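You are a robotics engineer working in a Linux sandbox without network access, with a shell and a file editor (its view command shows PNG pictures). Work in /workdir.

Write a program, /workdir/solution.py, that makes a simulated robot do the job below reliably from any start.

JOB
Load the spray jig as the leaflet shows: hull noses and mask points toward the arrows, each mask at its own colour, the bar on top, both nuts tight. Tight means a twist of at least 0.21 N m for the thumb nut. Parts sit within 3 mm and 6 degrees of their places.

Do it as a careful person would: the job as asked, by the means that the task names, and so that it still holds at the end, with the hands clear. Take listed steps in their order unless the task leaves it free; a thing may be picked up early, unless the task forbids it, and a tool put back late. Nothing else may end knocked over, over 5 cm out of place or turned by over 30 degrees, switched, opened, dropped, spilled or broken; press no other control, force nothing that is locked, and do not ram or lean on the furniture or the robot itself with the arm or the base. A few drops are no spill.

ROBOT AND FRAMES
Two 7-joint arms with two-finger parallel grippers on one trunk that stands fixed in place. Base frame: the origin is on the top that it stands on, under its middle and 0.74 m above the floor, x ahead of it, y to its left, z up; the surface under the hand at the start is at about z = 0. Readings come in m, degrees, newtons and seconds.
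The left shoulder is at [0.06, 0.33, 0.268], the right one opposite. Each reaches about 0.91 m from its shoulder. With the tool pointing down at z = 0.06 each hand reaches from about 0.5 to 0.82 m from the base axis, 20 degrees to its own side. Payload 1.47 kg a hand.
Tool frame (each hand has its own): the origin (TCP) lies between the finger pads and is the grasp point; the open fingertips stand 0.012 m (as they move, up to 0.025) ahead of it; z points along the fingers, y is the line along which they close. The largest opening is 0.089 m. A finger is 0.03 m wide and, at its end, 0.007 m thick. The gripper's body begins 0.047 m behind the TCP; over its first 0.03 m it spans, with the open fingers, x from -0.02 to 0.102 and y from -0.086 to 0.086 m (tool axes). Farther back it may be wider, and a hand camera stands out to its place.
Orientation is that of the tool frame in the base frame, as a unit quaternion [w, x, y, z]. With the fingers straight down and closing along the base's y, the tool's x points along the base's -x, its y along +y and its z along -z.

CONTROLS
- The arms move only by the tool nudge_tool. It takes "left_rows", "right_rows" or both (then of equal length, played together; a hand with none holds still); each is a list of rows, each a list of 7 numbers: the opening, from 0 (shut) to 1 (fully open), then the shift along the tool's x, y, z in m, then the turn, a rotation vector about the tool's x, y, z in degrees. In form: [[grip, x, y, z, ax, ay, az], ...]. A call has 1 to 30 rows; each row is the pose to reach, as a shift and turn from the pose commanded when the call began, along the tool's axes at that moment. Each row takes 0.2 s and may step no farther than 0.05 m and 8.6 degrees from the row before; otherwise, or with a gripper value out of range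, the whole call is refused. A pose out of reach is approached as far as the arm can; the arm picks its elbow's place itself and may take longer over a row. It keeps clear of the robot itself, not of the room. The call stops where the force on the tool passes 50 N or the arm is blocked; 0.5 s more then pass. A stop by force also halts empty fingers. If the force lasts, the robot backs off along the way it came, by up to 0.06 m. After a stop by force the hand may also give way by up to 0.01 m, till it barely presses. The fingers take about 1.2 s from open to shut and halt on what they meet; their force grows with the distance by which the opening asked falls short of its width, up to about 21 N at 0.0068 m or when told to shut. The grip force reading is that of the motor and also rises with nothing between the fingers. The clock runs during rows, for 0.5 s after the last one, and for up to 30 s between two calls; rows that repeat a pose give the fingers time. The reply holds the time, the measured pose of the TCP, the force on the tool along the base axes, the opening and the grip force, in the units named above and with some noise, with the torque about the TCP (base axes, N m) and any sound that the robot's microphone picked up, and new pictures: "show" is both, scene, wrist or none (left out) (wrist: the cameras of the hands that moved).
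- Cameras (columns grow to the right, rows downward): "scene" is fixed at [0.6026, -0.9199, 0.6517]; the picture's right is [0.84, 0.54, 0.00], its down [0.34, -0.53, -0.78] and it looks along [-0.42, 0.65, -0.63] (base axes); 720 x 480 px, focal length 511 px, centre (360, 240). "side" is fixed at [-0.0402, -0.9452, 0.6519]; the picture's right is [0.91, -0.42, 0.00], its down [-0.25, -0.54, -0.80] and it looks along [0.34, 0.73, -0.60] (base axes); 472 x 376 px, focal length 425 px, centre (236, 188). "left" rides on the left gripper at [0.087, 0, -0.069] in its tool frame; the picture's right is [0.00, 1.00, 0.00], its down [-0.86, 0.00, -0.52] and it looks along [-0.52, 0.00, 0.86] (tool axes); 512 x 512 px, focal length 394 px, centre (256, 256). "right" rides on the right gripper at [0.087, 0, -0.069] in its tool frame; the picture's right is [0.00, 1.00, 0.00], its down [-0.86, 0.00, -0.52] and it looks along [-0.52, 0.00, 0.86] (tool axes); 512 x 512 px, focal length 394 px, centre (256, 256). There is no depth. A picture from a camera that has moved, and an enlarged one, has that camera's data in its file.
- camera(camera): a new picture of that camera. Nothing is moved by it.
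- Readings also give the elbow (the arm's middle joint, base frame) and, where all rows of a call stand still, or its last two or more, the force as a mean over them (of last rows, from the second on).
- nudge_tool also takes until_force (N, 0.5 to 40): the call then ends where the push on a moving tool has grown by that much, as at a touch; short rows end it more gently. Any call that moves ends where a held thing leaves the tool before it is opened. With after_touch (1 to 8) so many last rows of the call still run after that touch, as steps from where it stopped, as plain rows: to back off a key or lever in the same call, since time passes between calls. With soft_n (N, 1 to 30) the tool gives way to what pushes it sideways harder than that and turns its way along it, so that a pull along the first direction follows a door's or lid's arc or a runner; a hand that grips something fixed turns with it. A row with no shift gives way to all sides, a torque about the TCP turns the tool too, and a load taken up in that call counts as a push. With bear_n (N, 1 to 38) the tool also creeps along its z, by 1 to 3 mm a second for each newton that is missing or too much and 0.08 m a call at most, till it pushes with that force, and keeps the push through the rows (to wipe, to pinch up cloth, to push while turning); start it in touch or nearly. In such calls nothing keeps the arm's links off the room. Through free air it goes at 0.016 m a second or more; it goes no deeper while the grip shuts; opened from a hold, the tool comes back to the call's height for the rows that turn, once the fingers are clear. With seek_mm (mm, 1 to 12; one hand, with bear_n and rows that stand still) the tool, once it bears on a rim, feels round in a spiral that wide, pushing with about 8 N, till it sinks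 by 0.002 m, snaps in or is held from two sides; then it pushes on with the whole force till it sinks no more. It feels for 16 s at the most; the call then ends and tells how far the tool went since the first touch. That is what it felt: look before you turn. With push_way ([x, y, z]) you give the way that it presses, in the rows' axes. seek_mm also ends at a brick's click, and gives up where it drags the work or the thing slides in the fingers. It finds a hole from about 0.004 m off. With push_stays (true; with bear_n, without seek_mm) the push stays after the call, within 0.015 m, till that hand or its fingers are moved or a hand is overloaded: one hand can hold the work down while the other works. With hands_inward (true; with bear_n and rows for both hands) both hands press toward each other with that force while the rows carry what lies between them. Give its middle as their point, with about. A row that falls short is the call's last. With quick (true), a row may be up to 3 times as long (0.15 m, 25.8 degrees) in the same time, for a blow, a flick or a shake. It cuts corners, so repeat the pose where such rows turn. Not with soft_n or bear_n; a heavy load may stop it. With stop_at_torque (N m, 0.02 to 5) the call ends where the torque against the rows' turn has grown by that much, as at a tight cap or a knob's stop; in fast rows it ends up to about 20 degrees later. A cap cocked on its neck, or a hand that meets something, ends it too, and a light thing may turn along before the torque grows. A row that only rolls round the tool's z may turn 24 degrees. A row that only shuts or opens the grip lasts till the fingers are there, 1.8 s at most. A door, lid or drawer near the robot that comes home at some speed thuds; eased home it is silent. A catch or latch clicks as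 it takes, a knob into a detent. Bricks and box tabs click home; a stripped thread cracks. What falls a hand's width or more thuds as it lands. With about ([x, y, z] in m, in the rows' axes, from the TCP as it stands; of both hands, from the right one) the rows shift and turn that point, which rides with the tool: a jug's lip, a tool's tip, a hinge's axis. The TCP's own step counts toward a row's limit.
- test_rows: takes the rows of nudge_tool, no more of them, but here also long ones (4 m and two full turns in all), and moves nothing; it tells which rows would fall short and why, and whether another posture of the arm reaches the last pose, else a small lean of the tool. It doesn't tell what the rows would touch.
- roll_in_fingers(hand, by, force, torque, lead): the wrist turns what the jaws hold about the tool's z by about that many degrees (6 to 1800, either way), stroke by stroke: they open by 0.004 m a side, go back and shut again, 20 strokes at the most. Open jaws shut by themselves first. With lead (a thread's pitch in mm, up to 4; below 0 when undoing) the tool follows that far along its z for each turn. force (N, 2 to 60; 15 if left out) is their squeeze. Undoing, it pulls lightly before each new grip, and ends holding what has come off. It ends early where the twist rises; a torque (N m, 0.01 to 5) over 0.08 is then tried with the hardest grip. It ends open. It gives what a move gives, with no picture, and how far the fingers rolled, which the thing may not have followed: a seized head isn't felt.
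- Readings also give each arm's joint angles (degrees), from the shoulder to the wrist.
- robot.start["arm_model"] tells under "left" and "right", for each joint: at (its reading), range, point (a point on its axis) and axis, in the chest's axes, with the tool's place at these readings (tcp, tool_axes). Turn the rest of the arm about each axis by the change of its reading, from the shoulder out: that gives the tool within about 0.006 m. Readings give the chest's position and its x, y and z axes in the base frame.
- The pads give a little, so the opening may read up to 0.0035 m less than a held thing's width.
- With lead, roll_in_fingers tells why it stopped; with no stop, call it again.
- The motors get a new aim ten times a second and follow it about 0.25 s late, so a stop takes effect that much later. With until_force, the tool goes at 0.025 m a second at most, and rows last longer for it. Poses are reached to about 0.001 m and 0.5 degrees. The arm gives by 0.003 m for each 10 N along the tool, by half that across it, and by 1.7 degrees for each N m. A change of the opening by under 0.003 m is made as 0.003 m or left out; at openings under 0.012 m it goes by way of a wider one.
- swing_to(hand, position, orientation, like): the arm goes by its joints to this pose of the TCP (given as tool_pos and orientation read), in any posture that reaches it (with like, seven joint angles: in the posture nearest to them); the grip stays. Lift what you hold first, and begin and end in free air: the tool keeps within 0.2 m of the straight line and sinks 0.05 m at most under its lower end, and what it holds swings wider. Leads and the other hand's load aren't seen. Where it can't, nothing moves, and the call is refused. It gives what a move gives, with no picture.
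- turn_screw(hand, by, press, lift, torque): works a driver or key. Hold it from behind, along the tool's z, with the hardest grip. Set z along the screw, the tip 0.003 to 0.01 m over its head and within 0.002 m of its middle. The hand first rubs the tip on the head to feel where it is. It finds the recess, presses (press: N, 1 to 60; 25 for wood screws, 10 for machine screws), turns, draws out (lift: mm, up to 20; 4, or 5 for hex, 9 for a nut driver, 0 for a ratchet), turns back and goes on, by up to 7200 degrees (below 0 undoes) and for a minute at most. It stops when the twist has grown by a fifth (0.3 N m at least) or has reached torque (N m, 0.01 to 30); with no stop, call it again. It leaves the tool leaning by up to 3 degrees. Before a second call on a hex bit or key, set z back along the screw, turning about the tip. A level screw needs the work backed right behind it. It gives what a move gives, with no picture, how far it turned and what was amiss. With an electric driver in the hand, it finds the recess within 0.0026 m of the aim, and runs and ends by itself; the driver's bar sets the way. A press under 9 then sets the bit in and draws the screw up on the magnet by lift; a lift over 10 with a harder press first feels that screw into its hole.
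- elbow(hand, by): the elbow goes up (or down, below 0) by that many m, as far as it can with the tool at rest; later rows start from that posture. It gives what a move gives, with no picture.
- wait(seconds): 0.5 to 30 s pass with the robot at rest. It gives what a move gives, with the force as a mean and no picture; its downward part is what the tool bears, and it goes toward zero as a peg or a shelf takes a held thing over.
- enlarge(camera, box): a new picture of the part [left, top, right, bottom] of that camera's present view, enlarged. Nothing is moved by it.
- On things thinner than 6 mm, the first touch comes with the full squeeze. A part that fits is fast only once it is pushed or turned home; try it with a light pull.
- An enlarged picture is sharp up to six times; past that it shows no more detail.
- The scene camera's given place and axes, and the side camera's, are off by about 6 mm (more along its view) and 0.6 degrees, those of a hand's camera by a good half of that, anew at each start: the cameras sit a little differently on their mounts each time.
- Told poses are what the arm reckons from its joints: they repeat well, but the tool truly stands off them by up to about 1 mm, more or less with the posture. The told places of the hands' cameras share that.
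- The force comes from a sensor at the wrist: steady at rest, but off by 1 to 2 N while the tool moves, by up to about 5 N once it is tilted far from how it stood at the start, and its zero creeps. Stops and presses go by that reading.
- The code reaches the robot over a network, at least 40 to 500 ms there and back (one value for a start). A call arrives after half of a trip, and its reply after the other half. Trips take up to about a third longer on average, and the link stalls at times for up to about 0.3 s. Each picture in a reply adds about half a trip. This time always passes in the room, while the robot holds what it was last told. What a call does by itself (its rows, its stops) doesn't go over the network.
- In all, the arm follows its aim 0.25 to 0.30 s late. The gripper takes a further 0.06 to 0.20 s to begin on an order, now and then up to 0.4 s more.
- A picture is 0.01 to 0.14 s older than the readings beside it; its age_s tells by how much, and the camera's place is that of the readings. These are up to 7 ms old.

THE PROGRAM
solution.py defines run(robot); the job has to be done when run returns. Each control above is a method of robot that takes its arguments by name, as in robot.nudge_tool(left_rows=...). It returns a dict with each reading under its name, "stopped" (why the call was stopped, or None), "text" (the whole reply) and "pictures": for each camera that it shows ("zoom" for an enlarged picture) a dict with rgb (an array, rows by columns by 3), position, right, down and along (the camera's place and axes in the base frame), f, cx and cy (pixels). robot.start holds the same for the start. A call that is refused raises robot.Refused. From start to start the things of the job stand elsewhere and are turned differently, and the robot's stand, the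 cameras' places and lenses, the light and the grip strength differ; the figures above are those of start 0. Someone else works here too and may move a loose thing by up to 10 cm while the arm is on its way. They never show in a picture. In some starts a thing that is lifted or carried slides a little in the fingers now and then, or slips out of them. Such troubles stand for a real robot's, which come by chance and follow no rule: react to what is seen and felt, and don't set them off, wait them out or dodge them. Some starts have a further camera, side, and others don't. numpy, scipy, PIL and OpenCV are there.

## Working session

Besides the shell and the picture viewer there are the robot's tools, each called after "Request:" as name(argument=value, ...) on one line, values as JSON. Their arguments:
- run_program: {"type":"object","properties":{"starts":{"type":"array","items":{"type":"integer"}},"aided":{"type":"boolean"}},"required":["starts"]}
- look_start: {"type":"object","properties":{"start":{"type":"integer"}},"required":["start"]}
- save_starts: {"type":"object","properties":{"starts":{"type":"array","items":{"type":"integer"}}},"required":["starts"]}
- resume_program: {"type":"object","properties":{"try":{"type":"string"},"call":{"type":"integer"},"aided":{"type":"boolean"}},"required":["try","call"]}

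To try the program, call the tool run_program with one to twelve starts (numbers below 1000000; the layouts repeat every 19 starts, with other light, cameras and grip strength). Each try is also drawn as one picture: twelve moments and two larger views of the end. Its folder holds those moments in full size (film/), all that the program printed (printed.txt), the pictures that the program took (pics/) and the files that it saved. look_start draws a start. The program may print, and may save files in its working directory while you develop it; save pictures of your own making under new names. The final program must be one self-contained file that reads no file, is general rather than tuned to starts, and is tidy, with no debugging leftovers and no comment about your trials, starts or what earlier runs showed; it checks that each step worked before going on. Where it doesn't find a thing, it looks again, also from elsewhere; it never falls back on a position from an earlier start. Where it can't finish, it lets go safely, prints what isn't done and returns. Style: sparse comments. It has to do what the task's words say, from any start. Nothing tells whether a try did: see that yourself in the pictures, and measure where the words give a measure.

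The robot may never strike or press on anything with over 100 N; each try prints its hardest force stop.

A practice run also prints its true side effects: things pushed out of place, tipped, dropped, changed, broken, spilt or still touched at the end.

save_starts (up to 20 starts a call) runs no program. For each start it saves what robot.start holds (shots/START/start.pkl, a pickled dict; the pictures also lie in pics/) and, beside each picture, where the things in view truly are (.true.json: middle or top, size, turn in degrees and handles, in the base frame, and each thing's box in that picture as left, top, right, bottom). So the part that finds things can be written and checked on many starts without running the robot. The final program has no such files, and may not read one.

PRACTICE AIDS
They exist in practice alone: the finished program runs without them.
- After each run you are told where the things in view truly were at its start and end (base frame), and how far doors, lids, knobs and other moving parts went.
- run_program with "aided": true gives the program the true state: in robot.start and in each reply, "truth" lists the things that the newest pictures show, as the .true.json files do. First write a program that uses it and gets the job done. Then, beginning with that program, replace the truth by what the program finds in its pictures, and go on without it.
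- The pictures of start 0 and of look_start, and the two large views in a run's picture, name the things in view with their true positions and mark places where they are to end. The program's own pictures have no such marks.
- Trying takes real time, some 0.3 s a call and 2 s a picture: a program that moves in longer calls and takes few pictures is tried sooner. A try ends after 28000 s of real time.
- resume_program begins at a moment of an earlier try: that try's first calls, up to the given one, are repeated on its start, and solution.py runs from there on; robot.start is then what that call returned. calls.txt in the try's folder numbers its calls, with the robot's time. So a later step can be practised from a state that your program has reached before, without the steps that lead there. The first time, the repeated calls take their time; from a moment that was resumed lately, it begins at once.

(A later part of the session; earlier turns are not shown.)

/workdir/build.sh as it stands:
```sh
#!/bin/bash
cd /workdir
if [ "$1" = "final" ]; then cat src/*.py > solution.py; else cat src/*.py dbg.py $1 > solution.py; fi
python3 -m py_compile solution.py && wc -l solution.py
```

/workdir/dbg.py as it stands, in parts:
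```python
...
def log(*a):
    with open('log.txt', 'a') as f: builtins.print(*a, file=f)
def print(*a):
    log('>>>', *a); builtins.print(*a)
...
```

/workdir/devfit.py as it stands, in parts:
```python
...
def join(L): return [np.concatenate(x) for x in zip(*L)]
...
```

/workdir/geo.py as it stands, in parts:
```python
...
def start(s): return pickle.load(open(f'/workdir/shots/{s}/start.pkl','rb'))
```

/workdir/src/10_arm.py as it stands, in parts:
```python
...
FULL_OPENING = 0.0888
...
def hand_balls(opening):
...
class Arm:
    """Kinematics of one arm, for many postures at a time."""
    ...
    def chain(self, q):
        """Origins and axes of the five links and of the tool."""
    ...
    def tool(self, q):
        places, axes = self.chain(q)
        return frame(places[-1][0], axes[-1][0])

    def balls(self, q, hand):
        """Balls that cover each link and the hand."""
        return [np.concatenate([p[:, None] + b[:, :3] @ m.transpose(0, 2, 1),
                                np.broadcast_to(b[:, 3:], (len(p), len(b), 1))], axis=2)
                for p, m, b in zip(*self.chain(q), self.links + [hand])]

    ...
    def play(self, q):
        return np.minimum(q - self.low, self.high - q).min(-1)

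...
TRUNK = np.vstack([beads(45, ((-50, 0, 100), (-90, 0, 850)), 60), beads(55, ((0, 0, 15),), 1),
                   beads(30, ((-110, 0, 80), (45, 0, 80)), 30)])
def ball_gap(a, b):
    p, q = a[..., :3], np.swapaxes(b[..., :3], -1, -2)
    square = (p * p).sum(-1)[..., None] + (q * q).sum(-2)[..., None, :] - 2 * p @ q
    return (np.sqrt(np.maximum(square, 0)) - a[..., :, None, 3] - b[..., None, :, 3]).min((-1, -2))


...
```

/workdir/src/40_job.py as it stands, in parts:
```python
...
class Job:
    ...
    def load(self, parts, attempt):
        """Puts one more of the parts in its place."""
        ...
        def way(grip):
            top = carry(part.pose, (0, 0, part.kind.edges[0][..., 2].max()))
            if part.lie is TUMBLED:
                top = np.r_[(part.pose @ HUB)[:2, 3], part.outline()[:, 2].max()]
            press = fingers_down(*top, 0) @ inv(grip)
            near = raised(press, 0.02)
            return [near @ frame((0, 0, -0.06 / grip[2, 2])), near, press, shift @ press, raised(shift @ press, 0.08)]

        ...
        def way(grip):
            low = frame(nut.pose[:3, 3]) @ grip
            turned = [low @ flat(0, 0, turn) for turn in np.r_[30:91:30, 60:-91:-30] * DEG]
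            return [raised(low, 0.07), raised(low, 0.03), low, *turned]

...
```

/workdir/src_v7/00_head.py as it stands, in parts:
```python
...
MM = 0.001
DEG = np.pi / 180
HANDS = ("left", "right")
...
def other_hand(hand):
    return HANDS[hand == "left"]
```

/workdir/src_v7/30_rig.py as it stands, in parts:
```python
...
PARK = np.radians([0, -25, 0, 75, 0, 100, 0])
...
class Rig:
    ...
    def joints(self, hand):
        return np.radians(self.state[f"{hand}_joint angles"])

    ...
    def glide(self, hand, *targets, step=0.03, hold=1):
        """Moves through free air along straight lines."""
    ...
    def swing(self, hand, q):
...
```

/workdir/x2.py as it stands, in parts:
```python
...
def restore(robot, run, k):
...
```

```bash
cd /workdir; export OMP_NUM_THREADS=1 OPENBLAS_NUM_THREADS=1; cat src/*.py > /tmp/cur.py; cat > t76.py <<'E'
import pickle,re,glob,sys
exec(open('/tmp/cur.py').read())
np.set_printoptions(precision=0,suppress=True,linewidth=200)
st=pickle.load(open('shots/0/start.pkl','rb'))
arms={h:Arm(st,h) for h in HANDS}
def parts(hand,q):
    arm=arms[hand]; root,upper,elbow,fore,wrist,hb=arm.balls(q,hand_balls(.03))
    o=np.concatenate(arms[other_hand(hand)].balls(PARK,hand_balls(FULL_OPENING)),1)[0]
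    links=np.concatenate([root,upper,elbow,fore,wrist],1); outer=np.concatenate([fore,wrist,hb],1)
    cols=np.vstack([a.column for a in arms.values()])
    return dict(elb_col=ball_gap(elbow,arm.column),out_root=ball_gap(outer,root),hand_up=ball_gap(hb,np.concatenate([upper,elbow],1)),hand_fore=ball_gap(hb[:,5:],fore),
      trunk=ball_gap(np.concatenate([links,hb],1),TRUNK),other=ball_gap(np.concatenate([links,hb],1),o),cols=ball_gap(outer,cols),play=arm.play(q)/DEG*MM)
for s in (200,201,207):
    seen=set()
    L=open(f'runs/075_start{s}/log.txt').read().split('\n')
    for a,b in zip(L,L[1:]):
        if 'REFUSED' in a and 'POSTURE' in b and len(seen)<5:
            hand=b.split()[2]; f,t,_=[np.radians(np.array(x.split(),float)) for x in re.findall(r'\[([^\]]*)\]',b)]
            if tuple(t) in seen: continue
            seen.add(tuple(t)); q=np.linspace(f,t,21); P=parts(hand,q); way=arms[hand].chain(q)[0][-1]
            print(s,hand,f/DEG,t/DEG,'from',way[0]/MM,'to',way[-1]/MM,'minz %.0f'%(way[:,2].min()/MM),'z',arms[hand].tool(f)[:3,2]*100,arms[hand].tool(t)[:3,2]*100)
            print('     ',' '.join('%s %.0f/%.0f'%(k,v[0]/MM,v.min()/MM) for k,v in P.items()))
E
python3 t76.py; grep -h -A2 "had to be turned over" runs/075_*/log.txt | grep -c put_down
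```

```text
200 right [ 99. -58. -75. 156.  81.  28. 123.] [ 98.  22. -68. 121.  26.  53. 105.] from [349. -18. 268.] to [460. -58. 137.] minz 137 z [  1. 100.   0.] [   0.    1. -100.]
      elb_col 179/179 out_root 94/94 hand_up 242/230 hand_fore 115/115 trunk 250/143 other 309/309 cols 109/109 play 25/25
200 right [ 99. -58. -75. 156.  81.  28. 123.] [104.  -7. -47.  79.  -5. 106. 159.] from [349. -18. 268.] to [318.  -7. 483.] minz 268 z [  1. 100.   0.] [  -1.   -0. -100.]
      elb_col 179/179 out_root 94/94 hand_up 242/141 hand_fore 115/114 trunk 250/243 other 309/208 cols 109/109 play 25/16
200 right [ 99. -58. -75. 156.  81.  28. 123.] [102.   8. -75. 105.   9.  73. 112.] from [349. -18. 268.] to [479. -75. 283.] minz 268 z [  1. 100.   0.] [  -1.    1. -100.]
      elb_col 179/179 out_root 94/94 hand_up 242/212 hand_fore 115/115 trunk 250/204 other 309/309 cols 109/109 play 25/25
200 right [ 99. -58. -75. 156.  81.  28. 123.] [ 93.  21. -90. 107.  22.  74. 116.] from [349. -18. 268.] to [ 534. -217.  271.] minz 239 z [  1. 100.   0.] [   0.    0. -100.]
      elb_col 179/179 out_root 94/94 hand_up 242/211 hand_fore 115/115 trunk 250/167 other 309/309 cols 109/109 play 25/25
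200 right [ 99. -58. -75. 156.  81.  28. 123.] [106.   7. -99.  68.   7. 113. 113.] from [349. -18. 268.] to [ 457. -219.  517.] minz 268 z [  1. 100.   0.] [   0.   -1. -100.]
      elb_col 179/179 out_root 94/94 hand_up 242/148 hand_fore 115/115 trunk 250/214 other 309/309 cols 109/109 play 25/25
201 left [104. -75. -77. 158.  65.  13. -18.] [ 93.  17. -49. 119.  16.  51. -55.] from [343.  12. 270.] to [401. -28. 132.] minz 132 z [  -2. -100.    1.] [   0.    1. -100.]
      elb_col 166/166 out_root 91/91 hand_up 245/234 hand_fore 117/115 trunk 254/155 other 294/282 cols 100/100 play 23/23
201 left [104. -75. -77. 158.  65.  13. -18.] [ 85.   1. -86. 106.   1.  74. -68.] from [343.  12. 270.] to [539. 334. 294.] minz 258 z [  -2. -100.    1.] [  -0.    0. -100.]
      elb_col 166/166 out_root 91/91 hand_up 245/210 hand_fore 117/115 trunk 254/228 other 294/294 cols 100/100 play 23/23
201 left [104. -75. -77. 158.  65.  13. -18.] [ 84.  11. -74. 106.  12.  72. -52.] from [343.  12. 270.] to [534. 199. 267.] minz 266 z [  -2. -100.    1.] [  -1.   -1. -100.]
      elb_col 166/166 out_root 91/91 hand_up 245/215 hand_fore 117/115 trunk 254/204 other 294/294 cols 100/100 play 23/23
201 left [104. -75. -77. 158.  65.  13. -18.] [107.  -1. -60. 110.  -1.  70. -44.] from [343.  12. 270.] to [388. -16. 274.] minz 270 z [  -2. -100.    1.] [   1.   -1. -100.]
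      elb_col 166/166 out_root 91/91 hand_up 245/219 hand_fore 117/115 trunk 254/230 other 294/248 cols 100/100 play 23/23
201 left [104. -75. -77. 158.  65.  13. -18.] [ 98. -11. -38.  93.  -7.  96. -54.] from [343.  12. 270.] to [308.  -7. 427.] minz 270 z [  -2. -100.    1.] [   0.    1. -100.]
      elb_col 166/166 out_root 91/91 hand_up 245/181 hand_fore 117/115 trunk 254/241 other 294/199 cols 100/100 play 23/23
207 left [  5. -12.  -0.  27.   0. 165.  -2.] [  0. -25.   0.  75.   0. 100.   0.] from [140. 323. 670.] to [386. 330. 659.] minz 659 z [   0.   -0. -100.] [ 50.   0. -87.]
      elb_col 238/237 out_root 184/184 hand_up 21/21 hand_fore 27/27 trunk 165/164 other 370/370 cols 371/371 play 13/13
207 left [103. -74. -77. 157.  67.  14. -49.] [ 93.  22. -48. 113.  20.  54. -55.] from [355.  18. 272.] to [399. -60. 135.] minz 135 z [   1. -100.    2.] [  -0.    1. -100.]
      elb_col 170/170 out_root 95/95 hand_up 242/232 hand_fore 115/115 trunk 254/135 other 313/264 cols 104/104 play 24/24
207 left [103. -74. -77. 157.  67.  14. -49.] [106.   2. -60. 109.   2.  70. -48.] from [355.  18. 272.] to [390. -22. 269.] minz 269 z [   1. -100.    2.] [  -0.   -0. -100.]
      elb_col 170/170 out_root 95/95 hand_up 242/218 hand_fore 115/115 trunk 254/216 other 313/244 cols 104/104 play 24/24
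207 left [103. -74. -77. 157.  67.  14. -49.] [ 98.  -7. -44.  94.  -5.  91. -54.] from [355.  18. 272.] to [346. -11. 400.] minz 272 z [   1. -100.    2.] [   0.    0. -100.]
      elb_col 170/170 out_root 95/95 hand_up 242/189 hand_fore 115/115 trunk 254/245 other 313/199 cols 104/104 play 24/24
207 left [103. -74. -77. 157.  67.  14. -49.] [100. -51. -59. 135. 114. -38. -31.] from [355.  18. 272.] to [478. 186. 259.] minz 246 z [   1. -100.    2.] [ 54. -49. -68.]
      elb_col 170/170 out_root 95/95 hand_up 242/195 hand_fore 115/115 trunk 254/251 other 313/313 cols 104/104 play 24/24
25
```

```bash
cd /workdir; head -c 1200 runs/075_start201/calls.txt; echo ...; sed -n '404,432p' runs/075_start201/calls.txt | cut -c1-260
```

```text
1 2.5 s swing_to
2 4.9 s swing_to
3 7.3 s swing_to
4 9.7 s swing_to
5 10.7 s nudge_tool
6 13.1 s nudge_tool
7 14.1 s nudge_tool
8 15.2 s nudge_tool
9 17.6 s nudge_tool
10 18.6 s nudge_tool
11 22.4 s nudge_tool
12 25.1 s swing_to
13 26.0 s nudge_tool
14 28.4 s swing_to
15 29.4 s nudge_tool
16 31.8 s swing_to
17 32.8 s nudge_tool
18 35.2 s swing_to
19 36.2 s nudge_tool
20 38.8 s swing_to
21 41.0 s swing_to
22 43.2 s swing_to
23 45.5 s swing_to
24 46.5 s nudge_tool
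25 49.9 s swing_to
26 52.2 s swing_to
27 54.3 s nudge_tool
28 57.0 s swing_to
29 59.7 s swing_to
30 60.7 s nudge_tool
31 63.1 s swing_to
32 64.1 s nudge_tool
33 66.3 s swing_to
34 67.3 s nudge_tool
35 69.7 s swing_to
36 70.7 s nudge_tool
37 73.0 s swing_to
38 75.2 s swing_to
39 76.2 s nudge_tool
40 96.4 s swing_to
41 98.6 s swing_to
42 100.2 s nudge_tool
43 103.1 s swing_to
44 104.1 s nudge_tool
45 106.6 s nudge_tool
46 107.6 s nudge_tool
47 108.9 s nudge_tool
48 111.4 s nudge_tool
49 112.6 s nudge_tool
50 114.7 s nudge_tool
51 116.7 s nudge_tool
52 117.7 s nudge_tool
53 118.8 s nudge_tool
54 121.1 s swing_to
55 122.3 s nudge_tool
56 123.3 s nudge_tool
57 125.0 s nudge_tool
58 126.0 s nudge_tool
59 127.4 s nudge_tool
60 130...
404 925.3 s nudge_tool
405 926.5 s nudge_tool
406 927.7 s nudge_tool
407 928.9 s nudge_tool
408 930.9 s nudge_tool
409 932.5 s nudge_tool
410 933.9 s nudge_tool
411 935.5 s nudge_tool
412 938.1 s swing_to
413 939.1 s nudge_tool
414 940.3 s nudge_tool
415 942.7 s nudge_tool
416 943.9 s nudge_tool
417 946.4 s nudge_tool
418 948.6 s nudge_tool
419 950.3 s nudge_tool
420 951.7 s nudge_tool
421 953.1 s nudge_tool
422 957.0 s swing_to
423 959.8 s swing_to
424 961.8 s swing_to
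425 963.2 s nudge_tool
426 964.8 s swing_to
427 966.4 s swing_to
428 967.4 s nudge_tool
429 969.5 s swing_to
430 971.1 s swing_to
431 972.9 s nudge_tool
432 973.9 s nudge_tool
```

```bash
cd /workdir; cat > x1.py <<'E'
def run(robot):
    job = restore(robot, '075_start201', 84); rig = job.rig; hand = 'left'
    a = rig.joints(hand); log('at', a / DEG, rig.state['left_elbow'], rig.tool(hand)[:3, 3], 'right', rig.joints('right') / DEG)
    b = np.radians([107, -1, -60, 110, -1, 70, -44])
    def attempt(q, what):
        try: rig.swing(hand, q); log(what, 'ok', rig.joints(hand) / DEG); return True
        except Trouble as t: log(what, 'no'); return False
    for f in (1, .75, .5, .25, .1, .03):
        if attempt(a + f * (b - a), 'share %.2f' % f): attempt(b, '  rest'); attempt(a, '  back')
    for n in range(1, 6):
        rig.glide(hand, rig.arms[hand].tool(a + .1 * n * (b - a))); log('glided', rig.joints(hand) / DEG)
        if attempt(b, 'after glide'): break
E
cat x_resume.py x1.py > x2.py; ./build.sh x2.py; ls runs/075_start201/v08*.pkl | head -3
```

```text
2213 solution.py
runs/075_start201/v080.pkl
runs/075_start201/v081.pkl
runs/075_start201/v082.pkl
```

Request:
resume_program(try="075_start201", call=414, aided=true)

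```text
start 201: the program ran to its end; ended at 960 s after 12 calls; force stops 0; side effects: jig nut1 is still touched; picture: runs/076_start201/film.png
truly, at the start (base frame, m): spray jig middle [0.284, 0.174, 0.041], turned -94.0 degrees; plain sand casting middle [0.46, 0.542, 0.011], turned -121.0 degrees; green spray mask middle [0.309, -0.285, 0.015], turned -132.0 degrees; plain sand casting middle [0.312, 0.435, 0.011], turned -121.0 degrees; brown spray mask middle [0.286, -0.056, 0.015], turned -80.0 degrees; plain sand casting middle [0.172, 0.441, 0.011], turned -53.0 degrees; white spray mask middle [0.352, -0.156, 0.015], turned 71.0 degrees; clamp bar middle [0.487, 0.159, 0.006], turned -90.0 degrees; thumb nut middle [0.435, 0.441, 0.008], turned -55.0 degrees; thumb nut middle [0.424, -0.031, 0.008], turned -123.0 degrees; spray jig leaflet middle [0.622, 0.187, 0.133], turned -90.0 degrees; green paint jar middle [0.656, -0.14, 0.036], turned -102.0 degrees; brown paint jar middle [0.668, -0.215, 0.036], turned -88.0 degrees; white paint jar middle [0.656, -0.29, 0.036], turned -74.0 degrees
truly, at the end (base frame, m): spray jig middle [0.284, 0.174, 0.041], turned -94.0 degrees; plain sand casting middle [0.288, 0.083, 0.025], turned -94.0 degrees; green spray mask middle [0.294, 0.264, 0.042], turned -94.0 degrees; plain sand casting middle [0.294, 0.173, 0.025], turned -95.0 degrees; brown spray mask middle [0.29, 0.174, 0.042], turned -96.0 degrees; plain sand casting middle [0.299, 0.263, 0.025], turned -94.0 degrees; white spray mask middle [0.283, 0.084, 0.042], turned -94.0 degrees; clamp bar middle [0.289, 0.174, 0.063], turned -94.0 degrees; thumb nut middle [0.279, 0.026, 0.076], turned -163.0 degrees; thumb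 nut middle [0.388, -0.016, 0.251], turned -54.0 degrees; spray jig leaflet middle [0.622, 0.187, 0.133], turned -90.0 degrees; green paint jar middle [0.656, -0.14, 0.036], turned -102.0 degrees; brown paint jar middle [0.668, -0.215, 0.036], turned -88.0 degrees
```

```bash
cd /workdir; cp final_v3.py solution.py; grep -v "REFUSED\|POSTURE" runs/076_start201/log.txt | cut -c1-200
```

```text
at [103.9 -74.9 -77.1 157.5  65.4  12.6 -18.5] [0.177, 0.589, 0.3562] [0.3 0.  0.3] right [ -0.1 -25.   -0.1  75.    0.3 100.1   0. ]
share 1.00 no
share 0.75 ok [103.7 -17.8 -62.5 121.7  17.7  56.3 -39.3]
  rest ok [105.3  -1.2 -58.2 110.1  -1.2  69.9 -44.1]
  back no
share 0.50 ok [104.7 -36.8 -68.1 133.5  33.8  42.1 -32.1]
  rest ok [106.7  -0.7 -59.8 109.8  -0.6  70.3 -44.4]
  back no
share 0.25 no
share 0.10 no
share 0.03 no
glided [ 87.8 -28.8 -67.3 149.6  87.4  54.6 -35.3]
after glide ok [107.6  -1.1 -60.6 110.1  -1.   69.9 -44.2]
```

```bash
cd /workdir; for s in 203 206; do echo == $s; tac runs/075_start$s/log.txt | sed '/TOSSED/q' | tac | cut -c1-200 | awk '!/REFUSED/' | head -44; done
```

```text
== 203
TOSSED jig [131. 186.] pitch 30 [(array([263., 214.,  76.]), 0), (array([132., 288.,   8.]), 180)]
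>>> ROUND 4 picked up after 54 s
#526 t=1018 load  {'attempt': 0}
#526 t=1018 find  
#536 t=1035 plan nut 
#536 t=1035 relay nut 
#536 t=1035 plan nut 
#536 t=1035 pluck nut 
#536 t=1035 inspect nut 
      v110 see_loose upturned nut 0.93/8 moved [-2.8  2.   0. ] [ 0. -0. -0.] err [ 0.7 -0.3  0. ] [  0.  -0. -28.]
   #544 POSTURE left from [ -0. -25.   0.  75.   0. 100.   0.] asked [ 16. -41.   2. 168.   5.  89.   5.] got [ -0. -25.   0.  75.   0. 100.   0.]
   #546 POSTURE left from [-10.  -5. -12.  84.  13.  99.  26.] asked [ 16. -41.   2. 168.   5.  89.   5.] got [-10.  -5. -12.  84.  13.  99.  26.]
   #548 POSTURE left from [-10. -26. -25. 108.  19. 113.  12.] asked [ 16. -41.   2. 168.   5.  89.   5.] got [-10. -26. -25. 108.  19. 113.  12.]
   #550 POSTURE left from [ 19. -34. -38. 113.  38. 116.   1.] asked [ 16. -41.   2. 168.   5.  89.   5.] got [ 19. -34. -38. 113.  38. 116.   1.]
   #552 POSTURE left from [ 28. -16. -37.  99.  50.  90. -12.] asked [ 16. -41.   2. 168.   5.  89.   5.] got [ 28. -16. -37.  99.  50.  90. -12.]
>>> load: swing_to was refused: it found no way there; nothing moved
#552 t=1061 load  {'attempt': 1}
#552 t=1061 inspect tumbled nut 
      v111 see_loose upturned nut 0.96/8 moved [ 0.1 -0.2 15. ] [-180.   -0.   -0.] err [ 0.8 -0.2  0. ] [  0.  -0. -28.]
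#557 t=1073 turn_over upturned nut 
#557 t=1073 plan upturned nut 
#557 t=1073 pluck upturned nut 
#557 t=1073 inspect upturned nut 
      v112 see_loose upturned nut 0.93/8 moved [-0.3 -0.1 -0. ] [-0.  0. -0.] err [ 0.5 -0.1  0. ] [ -0.   0. -28.]
   #563 POSTURE left from [  0. -25.  -0.  75.  -0. 100.   0.] asked [ 43. -43. -21. 167.  -7.  89.  15.] got [  0. -25.  -0.  75.  -0. 100.   0.]
   #565 POSTURE left from [ 20. -42.  -4. 100.   2. 111. -12.] asked [ 43. -43. -21. 167.  -7.  89.  15.] got [ 20. -42.  -4. 100.   2. 111. -12.]
   #567 POSTURE left from [ 34. -24.   8. 118.   3.  87. -12.] asked [ 43. -43. -21. 167.  -7.  89.  15.] got [ 34. -24.   8. 118.   3.  87. -12.]
   #569 POSTURE left from [ 36. -18.  -7.  96. -22.  94.  -2.] asked [ 43. -43. -21. 167.  -7.  89.  15.] got [ 36. -18.  -7.  96. -22.  94.  -2.]
   #571 POSTURE left from [48. -3. 11. 76. -2. 97.  7.] asked [ 43. -43. -21. 167.  -7.  89.  15.] got [48. -3. 11. 76. -2. 97.  7.]
>>> load: swing_to was refused: it found no way there; nothing moved
#571 t=1093 load  {'attempt': 2}
#571 t=1093 inspect tumbled nut 
      v113 see_loose upturned nut 0.92/8 moved [ 0.1 -0.4 15. ] [-180.    0.   -0.] err [0.8 0.2 0. ] [  0.   0. -28.]
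#576 t=1105 turn_over upturned nut 
#576 t=1105 plan upturned nut 
#576 t=1105 pluck upturned nut 
#576 t=1105 inspect upturned nut 
      v114 see_loose upturned nut 0.92/8 moved [-0.  -0.4 -0. ] [ 0. -0.  0.] err [ 0.6 -0.2  0. ] [  0.  -0. -28.]
   #582 POSTURE left from [  0. -25.  -0.  75.   0. 100.   0.] asked [ -7. -46.  31. 167.  16.  92. -15.] got [  0. -25.  -0.  75.   0. 100.   0.]
   #585 POSTURE left from [ -1. -39.  -0. 122.   1. 105. -10.] asked [ -7. -46.  31. 167.  16.  92. -15.] got [ -1. -39.  -0. 122.   1. 105. -10.]
   #587 POSTURE left from [ -8. -40. -14. 133.   2.  88. -41.] asked [ -7. -46.  31. 167.  16.  92. -15.] got [ -8. -40. -14. 133.   2.  88. -41.]
   #589 POSTURE left from [-11. -44.  15. 143.   7.  77. -19.] asked [ -7. -46.  31. 167.  16.  92. -15.] got [-11. -44.  15. 143.   7.  77. -19.]
   #591 POSTURE left from [-10. -29.  25. 158.   6.  55.  -1.] asked [ -7. -46.  31. 167.  16.  92. -15.] got [-10. -29.  25. 158.   6.  55.  -1.]
>>> load: swing_to was refused: it found no way there; nothing moved
== 206
TOSSED jig [166. 249.] pitch -36 [(array([316.,  32.,  76.]), 0), (array([ 96., 256.,   8.]), 180)]
>>> ROUND 3 picked up after 186 s
#526 t=1148 load  {'attempt': 0}
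#526 t=1148 find  
#535 t=1162 plan nut 
#535 t=1162 relay nut 
#535 t=1162 plan nut 
#535 t=1162 pluck nut 
#535 t=1162 inspect nut 
   #537 POSTURE left from [  2. -25.  -1.  75.  -1. 100.   1.] asked [ 66. -33. -22. 118.  73.  22. -32.] got [  2. -25.  -1.  75.  -1. 100.   1.]
   #539 POSTURE left from [ 21. -22.  -6.  85.  27.  84.  -2.] asked [ 76. -32. -25. 123.  87.  14. -34.] got [ 48. -28.  -8. 123.  95.  28. -33.]
      v112 see_loose upturned nut 0.90/8 moved [-5.3  1.8  0. ] [-0. -0. -0.] err [0.3 0.2 0. ] [  0.  -0. 170.]
   #545 POSTURE left from [ 85. -41. -13. 164.  79.  18. -37.] asked [ 46. -42.  13. 168.   7.  90.  -5.] got [ 85. -41. -13. 164.  79.  18. -37.]
   #548 POSTURE left from [ 76. -37.   3. 154.  49.  38. -38.] asked [ 46. -42.  13. 168.   7.  90.  -5.] got [ 76. -37.   3. 154.  49.  38. -38.]
   #550 POSTURE left from [ 45. -20.  -3. 157.  27.  79.  11.] asked [ 46. -42.  13. 168.   7.  90.  -5.] got [ 45. -20.  -3. 157.  27.  79.  11.]
   #552 POSTURE left from [ 68. -37.  -5. 166.  34.  87.  -6.] asked [ 46. -42.  13. 168.   7.  90.  -5.] got [ 68. -37.  -5. 166.  34.  87.  -6.]
   #554 POSTURE left from [ 74. -19.  -5. 146.  47.  64. -18.] asked [ 46. -42.  13. 168.   7.  90.  -5.] got [ 74. -19.  -5. 146.  47.  64. -18.]
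>>> load: swing_to was refused: it found no way there; nothing moved
#554 t=1195 load  {'attempt': 1}
#554 t=1195 inspect tumbled nut 
      v113 see_loose upturned nut 0.86/14 moved [ 0.   0.7 15. ] [180.  -0.   0.] err [0.4 0.8 0. ] [ -0.  -0. 170.]
#557 t=1201 turn_over upturned nut 
#557 t=1201 plan upturned nut 
#557 t=1201 pluck upturned nut 
#557 t=1201 inspect upturned nut 
      v114 see_loose upturned nut 0.89/8 moved [ 0.4  1.3 -0. ] [ 0. -0. -0.] err [-0.2 -0.3  0. ] [  0.   0. 170.]
   #565 POSTURE right from [ 90.  30. -12.  93.   7.  57. 135.] asked [ 56.  28.  22. 104.  34.  50.  75.] got [ 90.  30. -12.  93.   7.  57. 135.]
   #567 POSTURE right from [ 92.  37. -26.  66. -17.  64. 140.] asked [ 56.  28.  22. 104.  34.  50.  75.] got [ 92.  37. -26.  66. -17.  64. 140.]
   #569 POSTURE right from [67. 28. -1. 93. 14. 60. 92.] asked [ 56.  28.  22. 104.  34.  50.  75.] got [67. 28. -1. 93. 14. 60. 92.]
   #571 POSTURE right from [ 58.  28. -14.  99.  16.  44.  60.] asked [ 56.  28.  22. 104.  34.  50.  75.] got [ 58.  28. -14.  99.  16.  44.  60.]
   #573 POSTURE right from [ 52.  26.  17. 100.  23.  32.  82.] asked [ 56.  28.  22. 104.  34.  50.  75.] got [ 52.  26.  17. 100.  23.  32.  82.]
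>>> load: swing_to was refused: it found no way there; nothing moved
#573 t=1230 load  {'attempt': 2}
#573 t=1230 inspect tumbled nut 
   #578 POSTURE left from [ 12. -59.  19. 126.  19.  98.  13.] asked [ 22. -93.  38. 176.  38.  96.  25.] got [ 12. -59.  19. 126.  19.  98.  13.]
   #580 POSTURE left from [ 15. -50.  28. 145.  19.  72.  33.] asked [ 22. -93.  38. 176.  38.  96.  25.] got [ 15. -50.  28. 145.  19.  72.  33.]
   #582 POSTURE left from [ 15. -70.  38. 147.  15.  83.  26.] asked [ 22. -93.  38. 176.  38.  96.  25.] got [ 15. -70.  38. 147.  15.  83.  26.]
   #584 POSTURE left from [ 10. -90.  19. 162.  19.  82.  50.] asked [ 22. -93.  38. 176.  38.  96.  25.] got [ 10. -90.  19. 162.  19.  82.  50.]
   #586 POSTURE left from [ 15. -91.  20. 168.  53.  96.  56.] asked [ 22. -93.  38. 176.  38.  96.  25.] got [ 15. -91.  20. 168.  53.  96.  56.]
>>> load: swing_to was refused: it found no way there; nothing moved
#586 t=1245 load  {'attempt': 3}
#586 t=1245 inspect tumbled nut 
   #588 POSTURE left from [ 15. -91.  20. 168.  53.  96.  56.] asked [ 23. -95.  36. 177.  36.  97. -35.] got [ 15. -91.  20. 168.  53.  96.  56.]
   #590 POSTURE left from [ 26. -78.  10. 159.  37.  88.  27.] asked [ 23. -95.  36. 177.  36.  97. -35.] got [ 26. -78.  10. 159.  37.  88.  27.]
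```

```bash
cd /workdir; export OMP_NUM_THREADS=1 OPENBLAS_NUM_THREADS=1; cat > t77.py <<'E'
exec(open('t76.py').read().split('for s in (200')[0].replace('hand_balls(.03)','hand_balls(.042)'))
for s in (203,206,200):
    seen=set()
    L=open(f'runs/075_start{s}/log.txt').read().split('\n')
    cnt={}
    for a,b in zip(L,L[1:]):
        if 'REFUSED' in a and 'POSTURE' in b:
            hand=b.split()[2]; f,t,_=[tuple(np.array(x.split(),float)) for x in re.findall(r'\[([^\]]*)\]',b)]
            cnt[hand,t]=cnt.get((hand,t),0)+1
    for (hand,t),n in cnt.items():
        if n<3: continue
        q=np.radians(t)[None]; P=parts(hand,q); T=arms[hand].tool(q[0])
        outer=arms[hand].balls(q,hand_balls(.042)); cols=np.vstack([a.column for a in arms.values()])
        print(s,hand,n,np.array(t),T[:3,3]/MM,T[:3,2]*100,' '.join('%s %.0f'%(k,v[0]/MM) for k,v in P.items()),'palm_col %.0f'%(ball_gap(outer[-1][:,:8],cols)[0]/MM))
E
python3 t77.py
```

```text
203 left 5 [ 16. -41.   2. 168.   5.  89.   5.] [135. 287. 135.] [-58.  11. -81.] elb_col 156 out_root 49 hand_up 202 hand_fore 121 trunk 161 other 374 cols 8 play 13 palm_col 42
203 left 5 [ 43. -43. -21. 167.  -7.  89.  15.] [141. 286. 137.] [-54.  19. -82.] elb_col 159 out_root 53 hand_up 202 hand_fore 124 trunk 171 other 400 cols 17 play 14 palm_col 46
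203 left 5 [ -7. -46.  31. 167.  16.  92. -15.] [136. 287. 135.] [-56.  18. -81.] elb_col 157 out_root 33 hand_up 198 hand_fore 117 trunk 150 other 371 cols 12 play 14 palm_col 43
203 right 5 [69. 39.  4. 81. 36. 70. 65.] [128. 292. 143.] [-59.  10. -80.] elb_col 226 out_root 219 hand_up 215 hand_fore 138 trunk 125 other 31 cols -1 play 79 palm_col 33
203 left 4 [ -7. -91.  37. 176.  37.  94.  25.] [189. 250. 145.] [   0.    0. -100.] elb_col 117 out_root 26 hand_up 192 hand_fore 126 trunk 136 other 370 cols 43 play 5 palm_col 53
203 left 5 [ 65. -63. -53. 167. -23.  96.  45.] [136. 287. 135.] [-58.   6. -81.] elb_col 150 out_root 49 hand_up 183 hand_fore 132 trunk 197 other 418 cols 8 play 14 palm_col 41
203 left 5 [ 49. -44.   6. 170.  -5.  89. -15.] [132. 286. 133.] [-23.  55. -81.] elb_col 150 out_root 45 hand_up 202 hand_fore 117 trunk 177 other 319 cols -1 play 11 palm_col 35
203 left 4 [ 12. -41.   3. 168.   6.  89.   5.] [137. 289. 135.] [-59.   7. -81.] elb_col 156 out_root 48 hand_up 202 hand_fore 121 trunk 162 other 372 cols 8 play 13 palm_col 42
203 right 5 [39. 45. 45. 88.  7. 57. 85.] [133. 290. 139.] [-56.  16. -81.] elb_col 224 out_root 213 hand_up 227 hand_fore 128 trunk 157 other 36 cols 7 play 73 palm_col 39
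203 right 4 [ 87.  45. -25.  75.  51.  83.  55.] [139. 285. 131.] [-58.   4. -81.] elb_col 223 out_root 223 hand_up 201 hand_fore 135 trunk 74 other 45 cols 10 play 73 palm_col 44
203 left 5 [ 146.   64. -125.  165.   30.  103.  -35.] [136. 287. 135.] [-57.  14. -81.] elb_col 156 out_root 50 hand_up 174 hand_fore 115 trunk 60 other 303 cols 10 play 16 palm_col 43
203 left 4 [115. -82. -74. 157. 144. -84. -85.] [137. 285. 136.] [-59.  -6. -80.] elb_col 168 out_root 49 hand_up 93 hand_fore 110 trunk 236 other 411 cols 5 play 11 palm_col 41
203 left 5 [ 90. -70. -60. 164. -31. 104.  45.] [138. 283. 135.] [-50.  30. -81.] elb_col 156 out_root 53 hand_up 169 hand_fore 132 trunk 212 other 399 cols 20 play 17 palm_col 46
203 left 5 [-15. -46.  25. 168.  18.  93.  -5.] [137. 287. 136.] [-59.  -4. -81.] elb_col 155 out_root 28 hand_up 195 hand_fore 119 trunk 146 other 370 cols 5 play 13 palm_col 41
203 left 5 [ 78. -48. -16. 170. -18.  93.  -5.] [136. 282. 137.] [ -9.  57. -81.] elb_col 150 out_root 45 hand_up 195 hand_fore 119 trunk 165 other 301 cols 4 play 11 palm_col 32
203 right 5 [ 37.  70.  70.  64. -27.  84.  85.] [144. 288. 134.] [-58.  -6. -81.] elb_col 211 out_root 229 hand_up 196 hand_fore 128 trunk 156 other 48 cols 11 play 48 palm_col 47
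203 left 5 [  93.   66. -101.  157. -144.  -86.  115.] [133. 287. 137.] [-59.   9. -80.] elb_col 172 out_root 47 hand_up 89 hand_fore 112 trunk 66 other 210 cols 5 play 9 palm_col 40
203 left 5 [ 29. -46. -24. 169.  -4.  89.  25.] [137. 291. 136.] [-59.  -5. -81.] elb_col 152 out_root 48 hand_up 199 hand_fore 126 trunk 163 other 384 cols 3 play 12 palm_col 40
203 left 5 [-139.   47.  150.  168.   -8.   89.   25.] [140. 286. 136.] [-58.   2. -81.] elb_col 154 out_root 46 hand_up 199 hand_fore 126 trunk 231 other 420 cols 10 play 13 palm_col 44
203 left 4 [122. -79. -59. 166. -38. 117.  35.] [132. 285. 134.] [-11.  58. -81.] elb_col 147 out_root 43 hand_up 147 hand_fore 126 trunk 166 other 302 cols -1 play 15 palm_col 30
203 right 5 [ 55.  29.  22. 103.  36.  42.  85.] [139. 286. 138.] [-47.  36. -81.] elb_col 230 out_root 196 hand_up 236 hand_fore 128 trunk 161 other 37 cols 16 play 78 palm_col 46
203 right 5 [ 98.  60. -55.  62.  72. 104.  45.] [136. 290. 140.] [-59.  -5. -81.] elb_col 216 out_root 230 hand_up 169 hand_fore 132 trunk 35 other 39 cols 2 play 58 palm_col 39
203 left 5 [ 116.  -53.  -81.  153.  153.  -72. -115.] [140. 285. 134.] [-58.   5. -81.] elb_col 188 out_root 53 hand_up 123 hand_fore 124 trunk 228 other 373 cols 11 play 22 palm_col 45
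206 left 5 [ 46. -42.  13. 168.   7.  90.  -5.] [ 97. 257. 135.] [-33.  49. -80.] elb_col 156 out_root 43 hand_up 200 hand_fore 119 trunk 162 other 302 cols 9 play 13 palm_col 38
206 right 5 [ 56.  28.  22. 104.  34.  50.  75.] [103. 256. 133.] [-54.  22. -81.] elb_col 231 out_root 195 hand_up 232 hand_fore 133 trunk 156 other 11 cols 1 play 77 palm_col 36
206 left 5 [ 22. -93.  38. 176.  38.  96.  25.] [129. 198. 145.] [   0.    0. -100.] elb_col 116 out_root 22 hand_up 188 hand_fore 126 trunk 156 other 326 cols 40 play 5 palm_col 50
206 left 5 [ 23. -95.  36. 177.  36.  97. -35.] [129. 205. 145.] [   1.   -0. -100.] elb_col 113 out_root 20 hand_up 184 hand_fore 115 trunk 161 other 317 cols 41 play 4 palm_col 41
206 right 5 [71. 29. 12. 93. -7. 59. 85.] [155. 255. 140.] [   0.   -1. -100.] elb_col 230 out_root 208 hand_up 225 hand_fore 128 trunk 111 other 4 cols 28 play 88 palm_col 28
206 right 5 [ 92.  30. -14.  94.   8.  57.  75.] [159. 255. 127.] [   0.   -0. -100.] elb_col 230 out_root 207 hand_up 227 hand_fore 133 trunk 73 other 6 cols 31 play 83 palm_col 31
206 left 5 [ 86. -42. -15. 168.  -9.  90.   5.] [ 97. 256. 134.] [-14.  58. -80.] elb_col 156 out_root 48 hand_up 200 hand_fore 121 trunk 129 other 268 cols 7 play 13 palm_col 39
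206 right 5 [ 83.  27. -10. 101.  48.  60.  65.] [102. 256. 140.] [-55.  20. -81.] elb_col 231 out_root 199 hand_up 225 hand_fore 138 trunk 112 other 6 cols -0 play 80 palm_col 33
206 right 5 [ 26.  43.  59. 104.   0.  46.  95.] [105. 257. 140.] [-55.  21. -81.] elb_col 225 out_root 190 hand_up 234 hand_fore 123 trunk 162 other 10 cols 1 play 75 palm_col 36
206 right 5 [ 17.  66.  78. 101. -34.  55. 115.] [ 99. 254. 134.] [-56.  17. -81.] elb_col 214 out_root 190 hand_up 230 hand_fore 117 trunk 161 other 9 cols -1 play 52 palm_col 31
206 right 5 [113.  36. -40.  93.  26.  61.  65.] [148. 256. 126.] [  -1.   -1. -100.] elb_col 228 out_root 208 hand_up 224 hand_fore 138 trunk 23 other -3 cols 23 play 62 palm_col 23
206 left 5 [ 19. -47.  25. 168.  18.  93.  -5.] [102. 251. 137.] [-49.  29. -82.] elb_col 155 out_root 28 hand_up 195 hand_fore 119 trunk 161 other 356 cols 7 play 13 palm_col 41
206 left 5 [ 57. -43. -12. 169.   1.  89.  15.] [ 96. 255. 135.] [-49.  35. -80.] elb_col 153 out_root 46 hand_up 202 hand_fore 124 trunk 174 other 345 cols 1 play 12 palm_col 38
206 right 5 [-83. -27. 154. 104.  57.  60.  65.] [104. 256. 139.] [-53.  26. -81.] elb_col 231 out_root 195 hand_up 225 hand_fore 138 trunk 88 other 7 cols 3 play 21 palm_col 39
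206 right 5 [104.  36. -39.  94.  60.  76.  55.] [101. 258. 141.] [-57.  13. -81.] elb_col 228 out_root 207 hand_up 210 hand_fore 135 trunk 58 other 7 cols -3 play 71 palm_col 26
206 right 5 [111.  36. -40.  90.  25.  63. 125.] [164. 263. 143.] [   0.    0. -100.] elb_col 228 out_root 211 hand_up 224 hand_fore 115 trunk 33 other 8 cols 27 play 50 palm_col 27
206 right 5 [ 41.  29.  40. 110.  26.  41.  85.] [ 96. 251. 133.] [-52.  27. -81.] elb_col 230 out_root 186 hand_up 237 hand_fore 128 trunk 162 other 5 cols 3 play 71 palm_col 38
206 right 5 [-69. -35. 141.  93.  25.  60.  65.] [163. 258. 133.] [  -0.    2. -100.] elb_col 228 out_root 208 hand_up 225 hand_fore 138 trunk 34 other 11 cols 32 play 34 palm_col 32
206 right 5 [ 28.  66.  83.  90. -66.  84. 115.] [161. 252. 127.] [   1.   -1. -100.] elb_col 215 out_root 208 hand_up 198 hand_fore 117 trunk 161 other 8 cols 35 play 52 palm_col 35
206 left 5 [ 76. -44.  10. 169.  -2.  89. -15.] [ 94. 250. 137.] [  7.  58. -81.] elb_col 153 out_root 47 hand_up 202 hand_fore 117 trunk 89 other 257 cols 4 play 12 palm_col 39
206 right 5 [ 91.  31. -14.  92.   8.  58. 135.] [169. 260. 130.] [   1.   -0. -100.] elb_col 230 out_root 209 hand_up 230 hand_fore 114 trunk 79 other 15 cols 32 play 40 palm_col 32
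206 right 5 [111.  23. -36. 115.  68.  46.  75.] [103. 250. 132.] [-41.  41. -81.] elb_col 233 out_root 180 hand_up 235 hand_fore 133 trunk 58 other 6 cols 13 play 64 palm_col 45
206 left 5 [106. -74. -61. 166. -29. 102.  55.] [ 99. 253. 135.] [-46.  37. -81.] elb_col 148 out_root 48 hand_up 171 hand_fore 135 trunk 175 other 338 cols 6 play 15 palm_col 40
200 left 4 [  28.  -32.   16.  162. -169.  -49.   35.] [141. 225. 131.] [   1.   -0. -100.] elb_col 174 out_root 11 hand_up 175 hand_fore 129 trunk 162 other 301 cols 34 play 6 palm_col 36
200 left 5 [ 125.  -52.  -39.  165.  147.  -64. -125.] [134. 225. 142.] [  -1.    0. -100.] elb_col 162 out_root 34 hand_up 142 hand_fore 131 trunk 126 other 312 cols 27 play 16 palm_col 27
200 left 4 [  94.  -37.  -23.  162.  163.  -54. -155.] [133. 224. 143.] [   0.    0. -100.] elb_col 174 out_root 33 hand_up 166 hand_fore 136 trunk 112 other 300 cols 26 play 12 palm_col 26
200 left 4 [ 94. -37. -23. 162. 163. -54. 145.] [133. 224. 143.] [   0.    0. -100.] elb_col 174 out_root 31 hand_up 165 hand_fore 115 trunk 112 other 300 cols 19 play 12 palm_col 29
200 left 5 [ 94. -37. -24. 162. 163. -54. -35.] [133. 225. 142.] [  -1.    0. -100.] elb_col 174 out_root 31 hand_up 165 hand_fore 115 trunk 114 other 300 cols 19 play 12 palm_col 29
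200 left 4 [  28.  -32.   16.  162. -169.  -49.  155.] [141. 225. 131.] [   1.   -0. -100.] elb_col 174 out_root 27 hand_up 175 hand_fore 116 trunk 162 other 301 cols 31 play 6 palm_col 31
200 left 5 [ 165.   52. -141.  165. -147.  -64.  115.] [133. 225. 142.] [   0.    1. -100.] elb_col 162 out_root 34 hand_up 142 hand_fore 117 trunk 140 other 337 cols 27 play 10 palm_col 27
```

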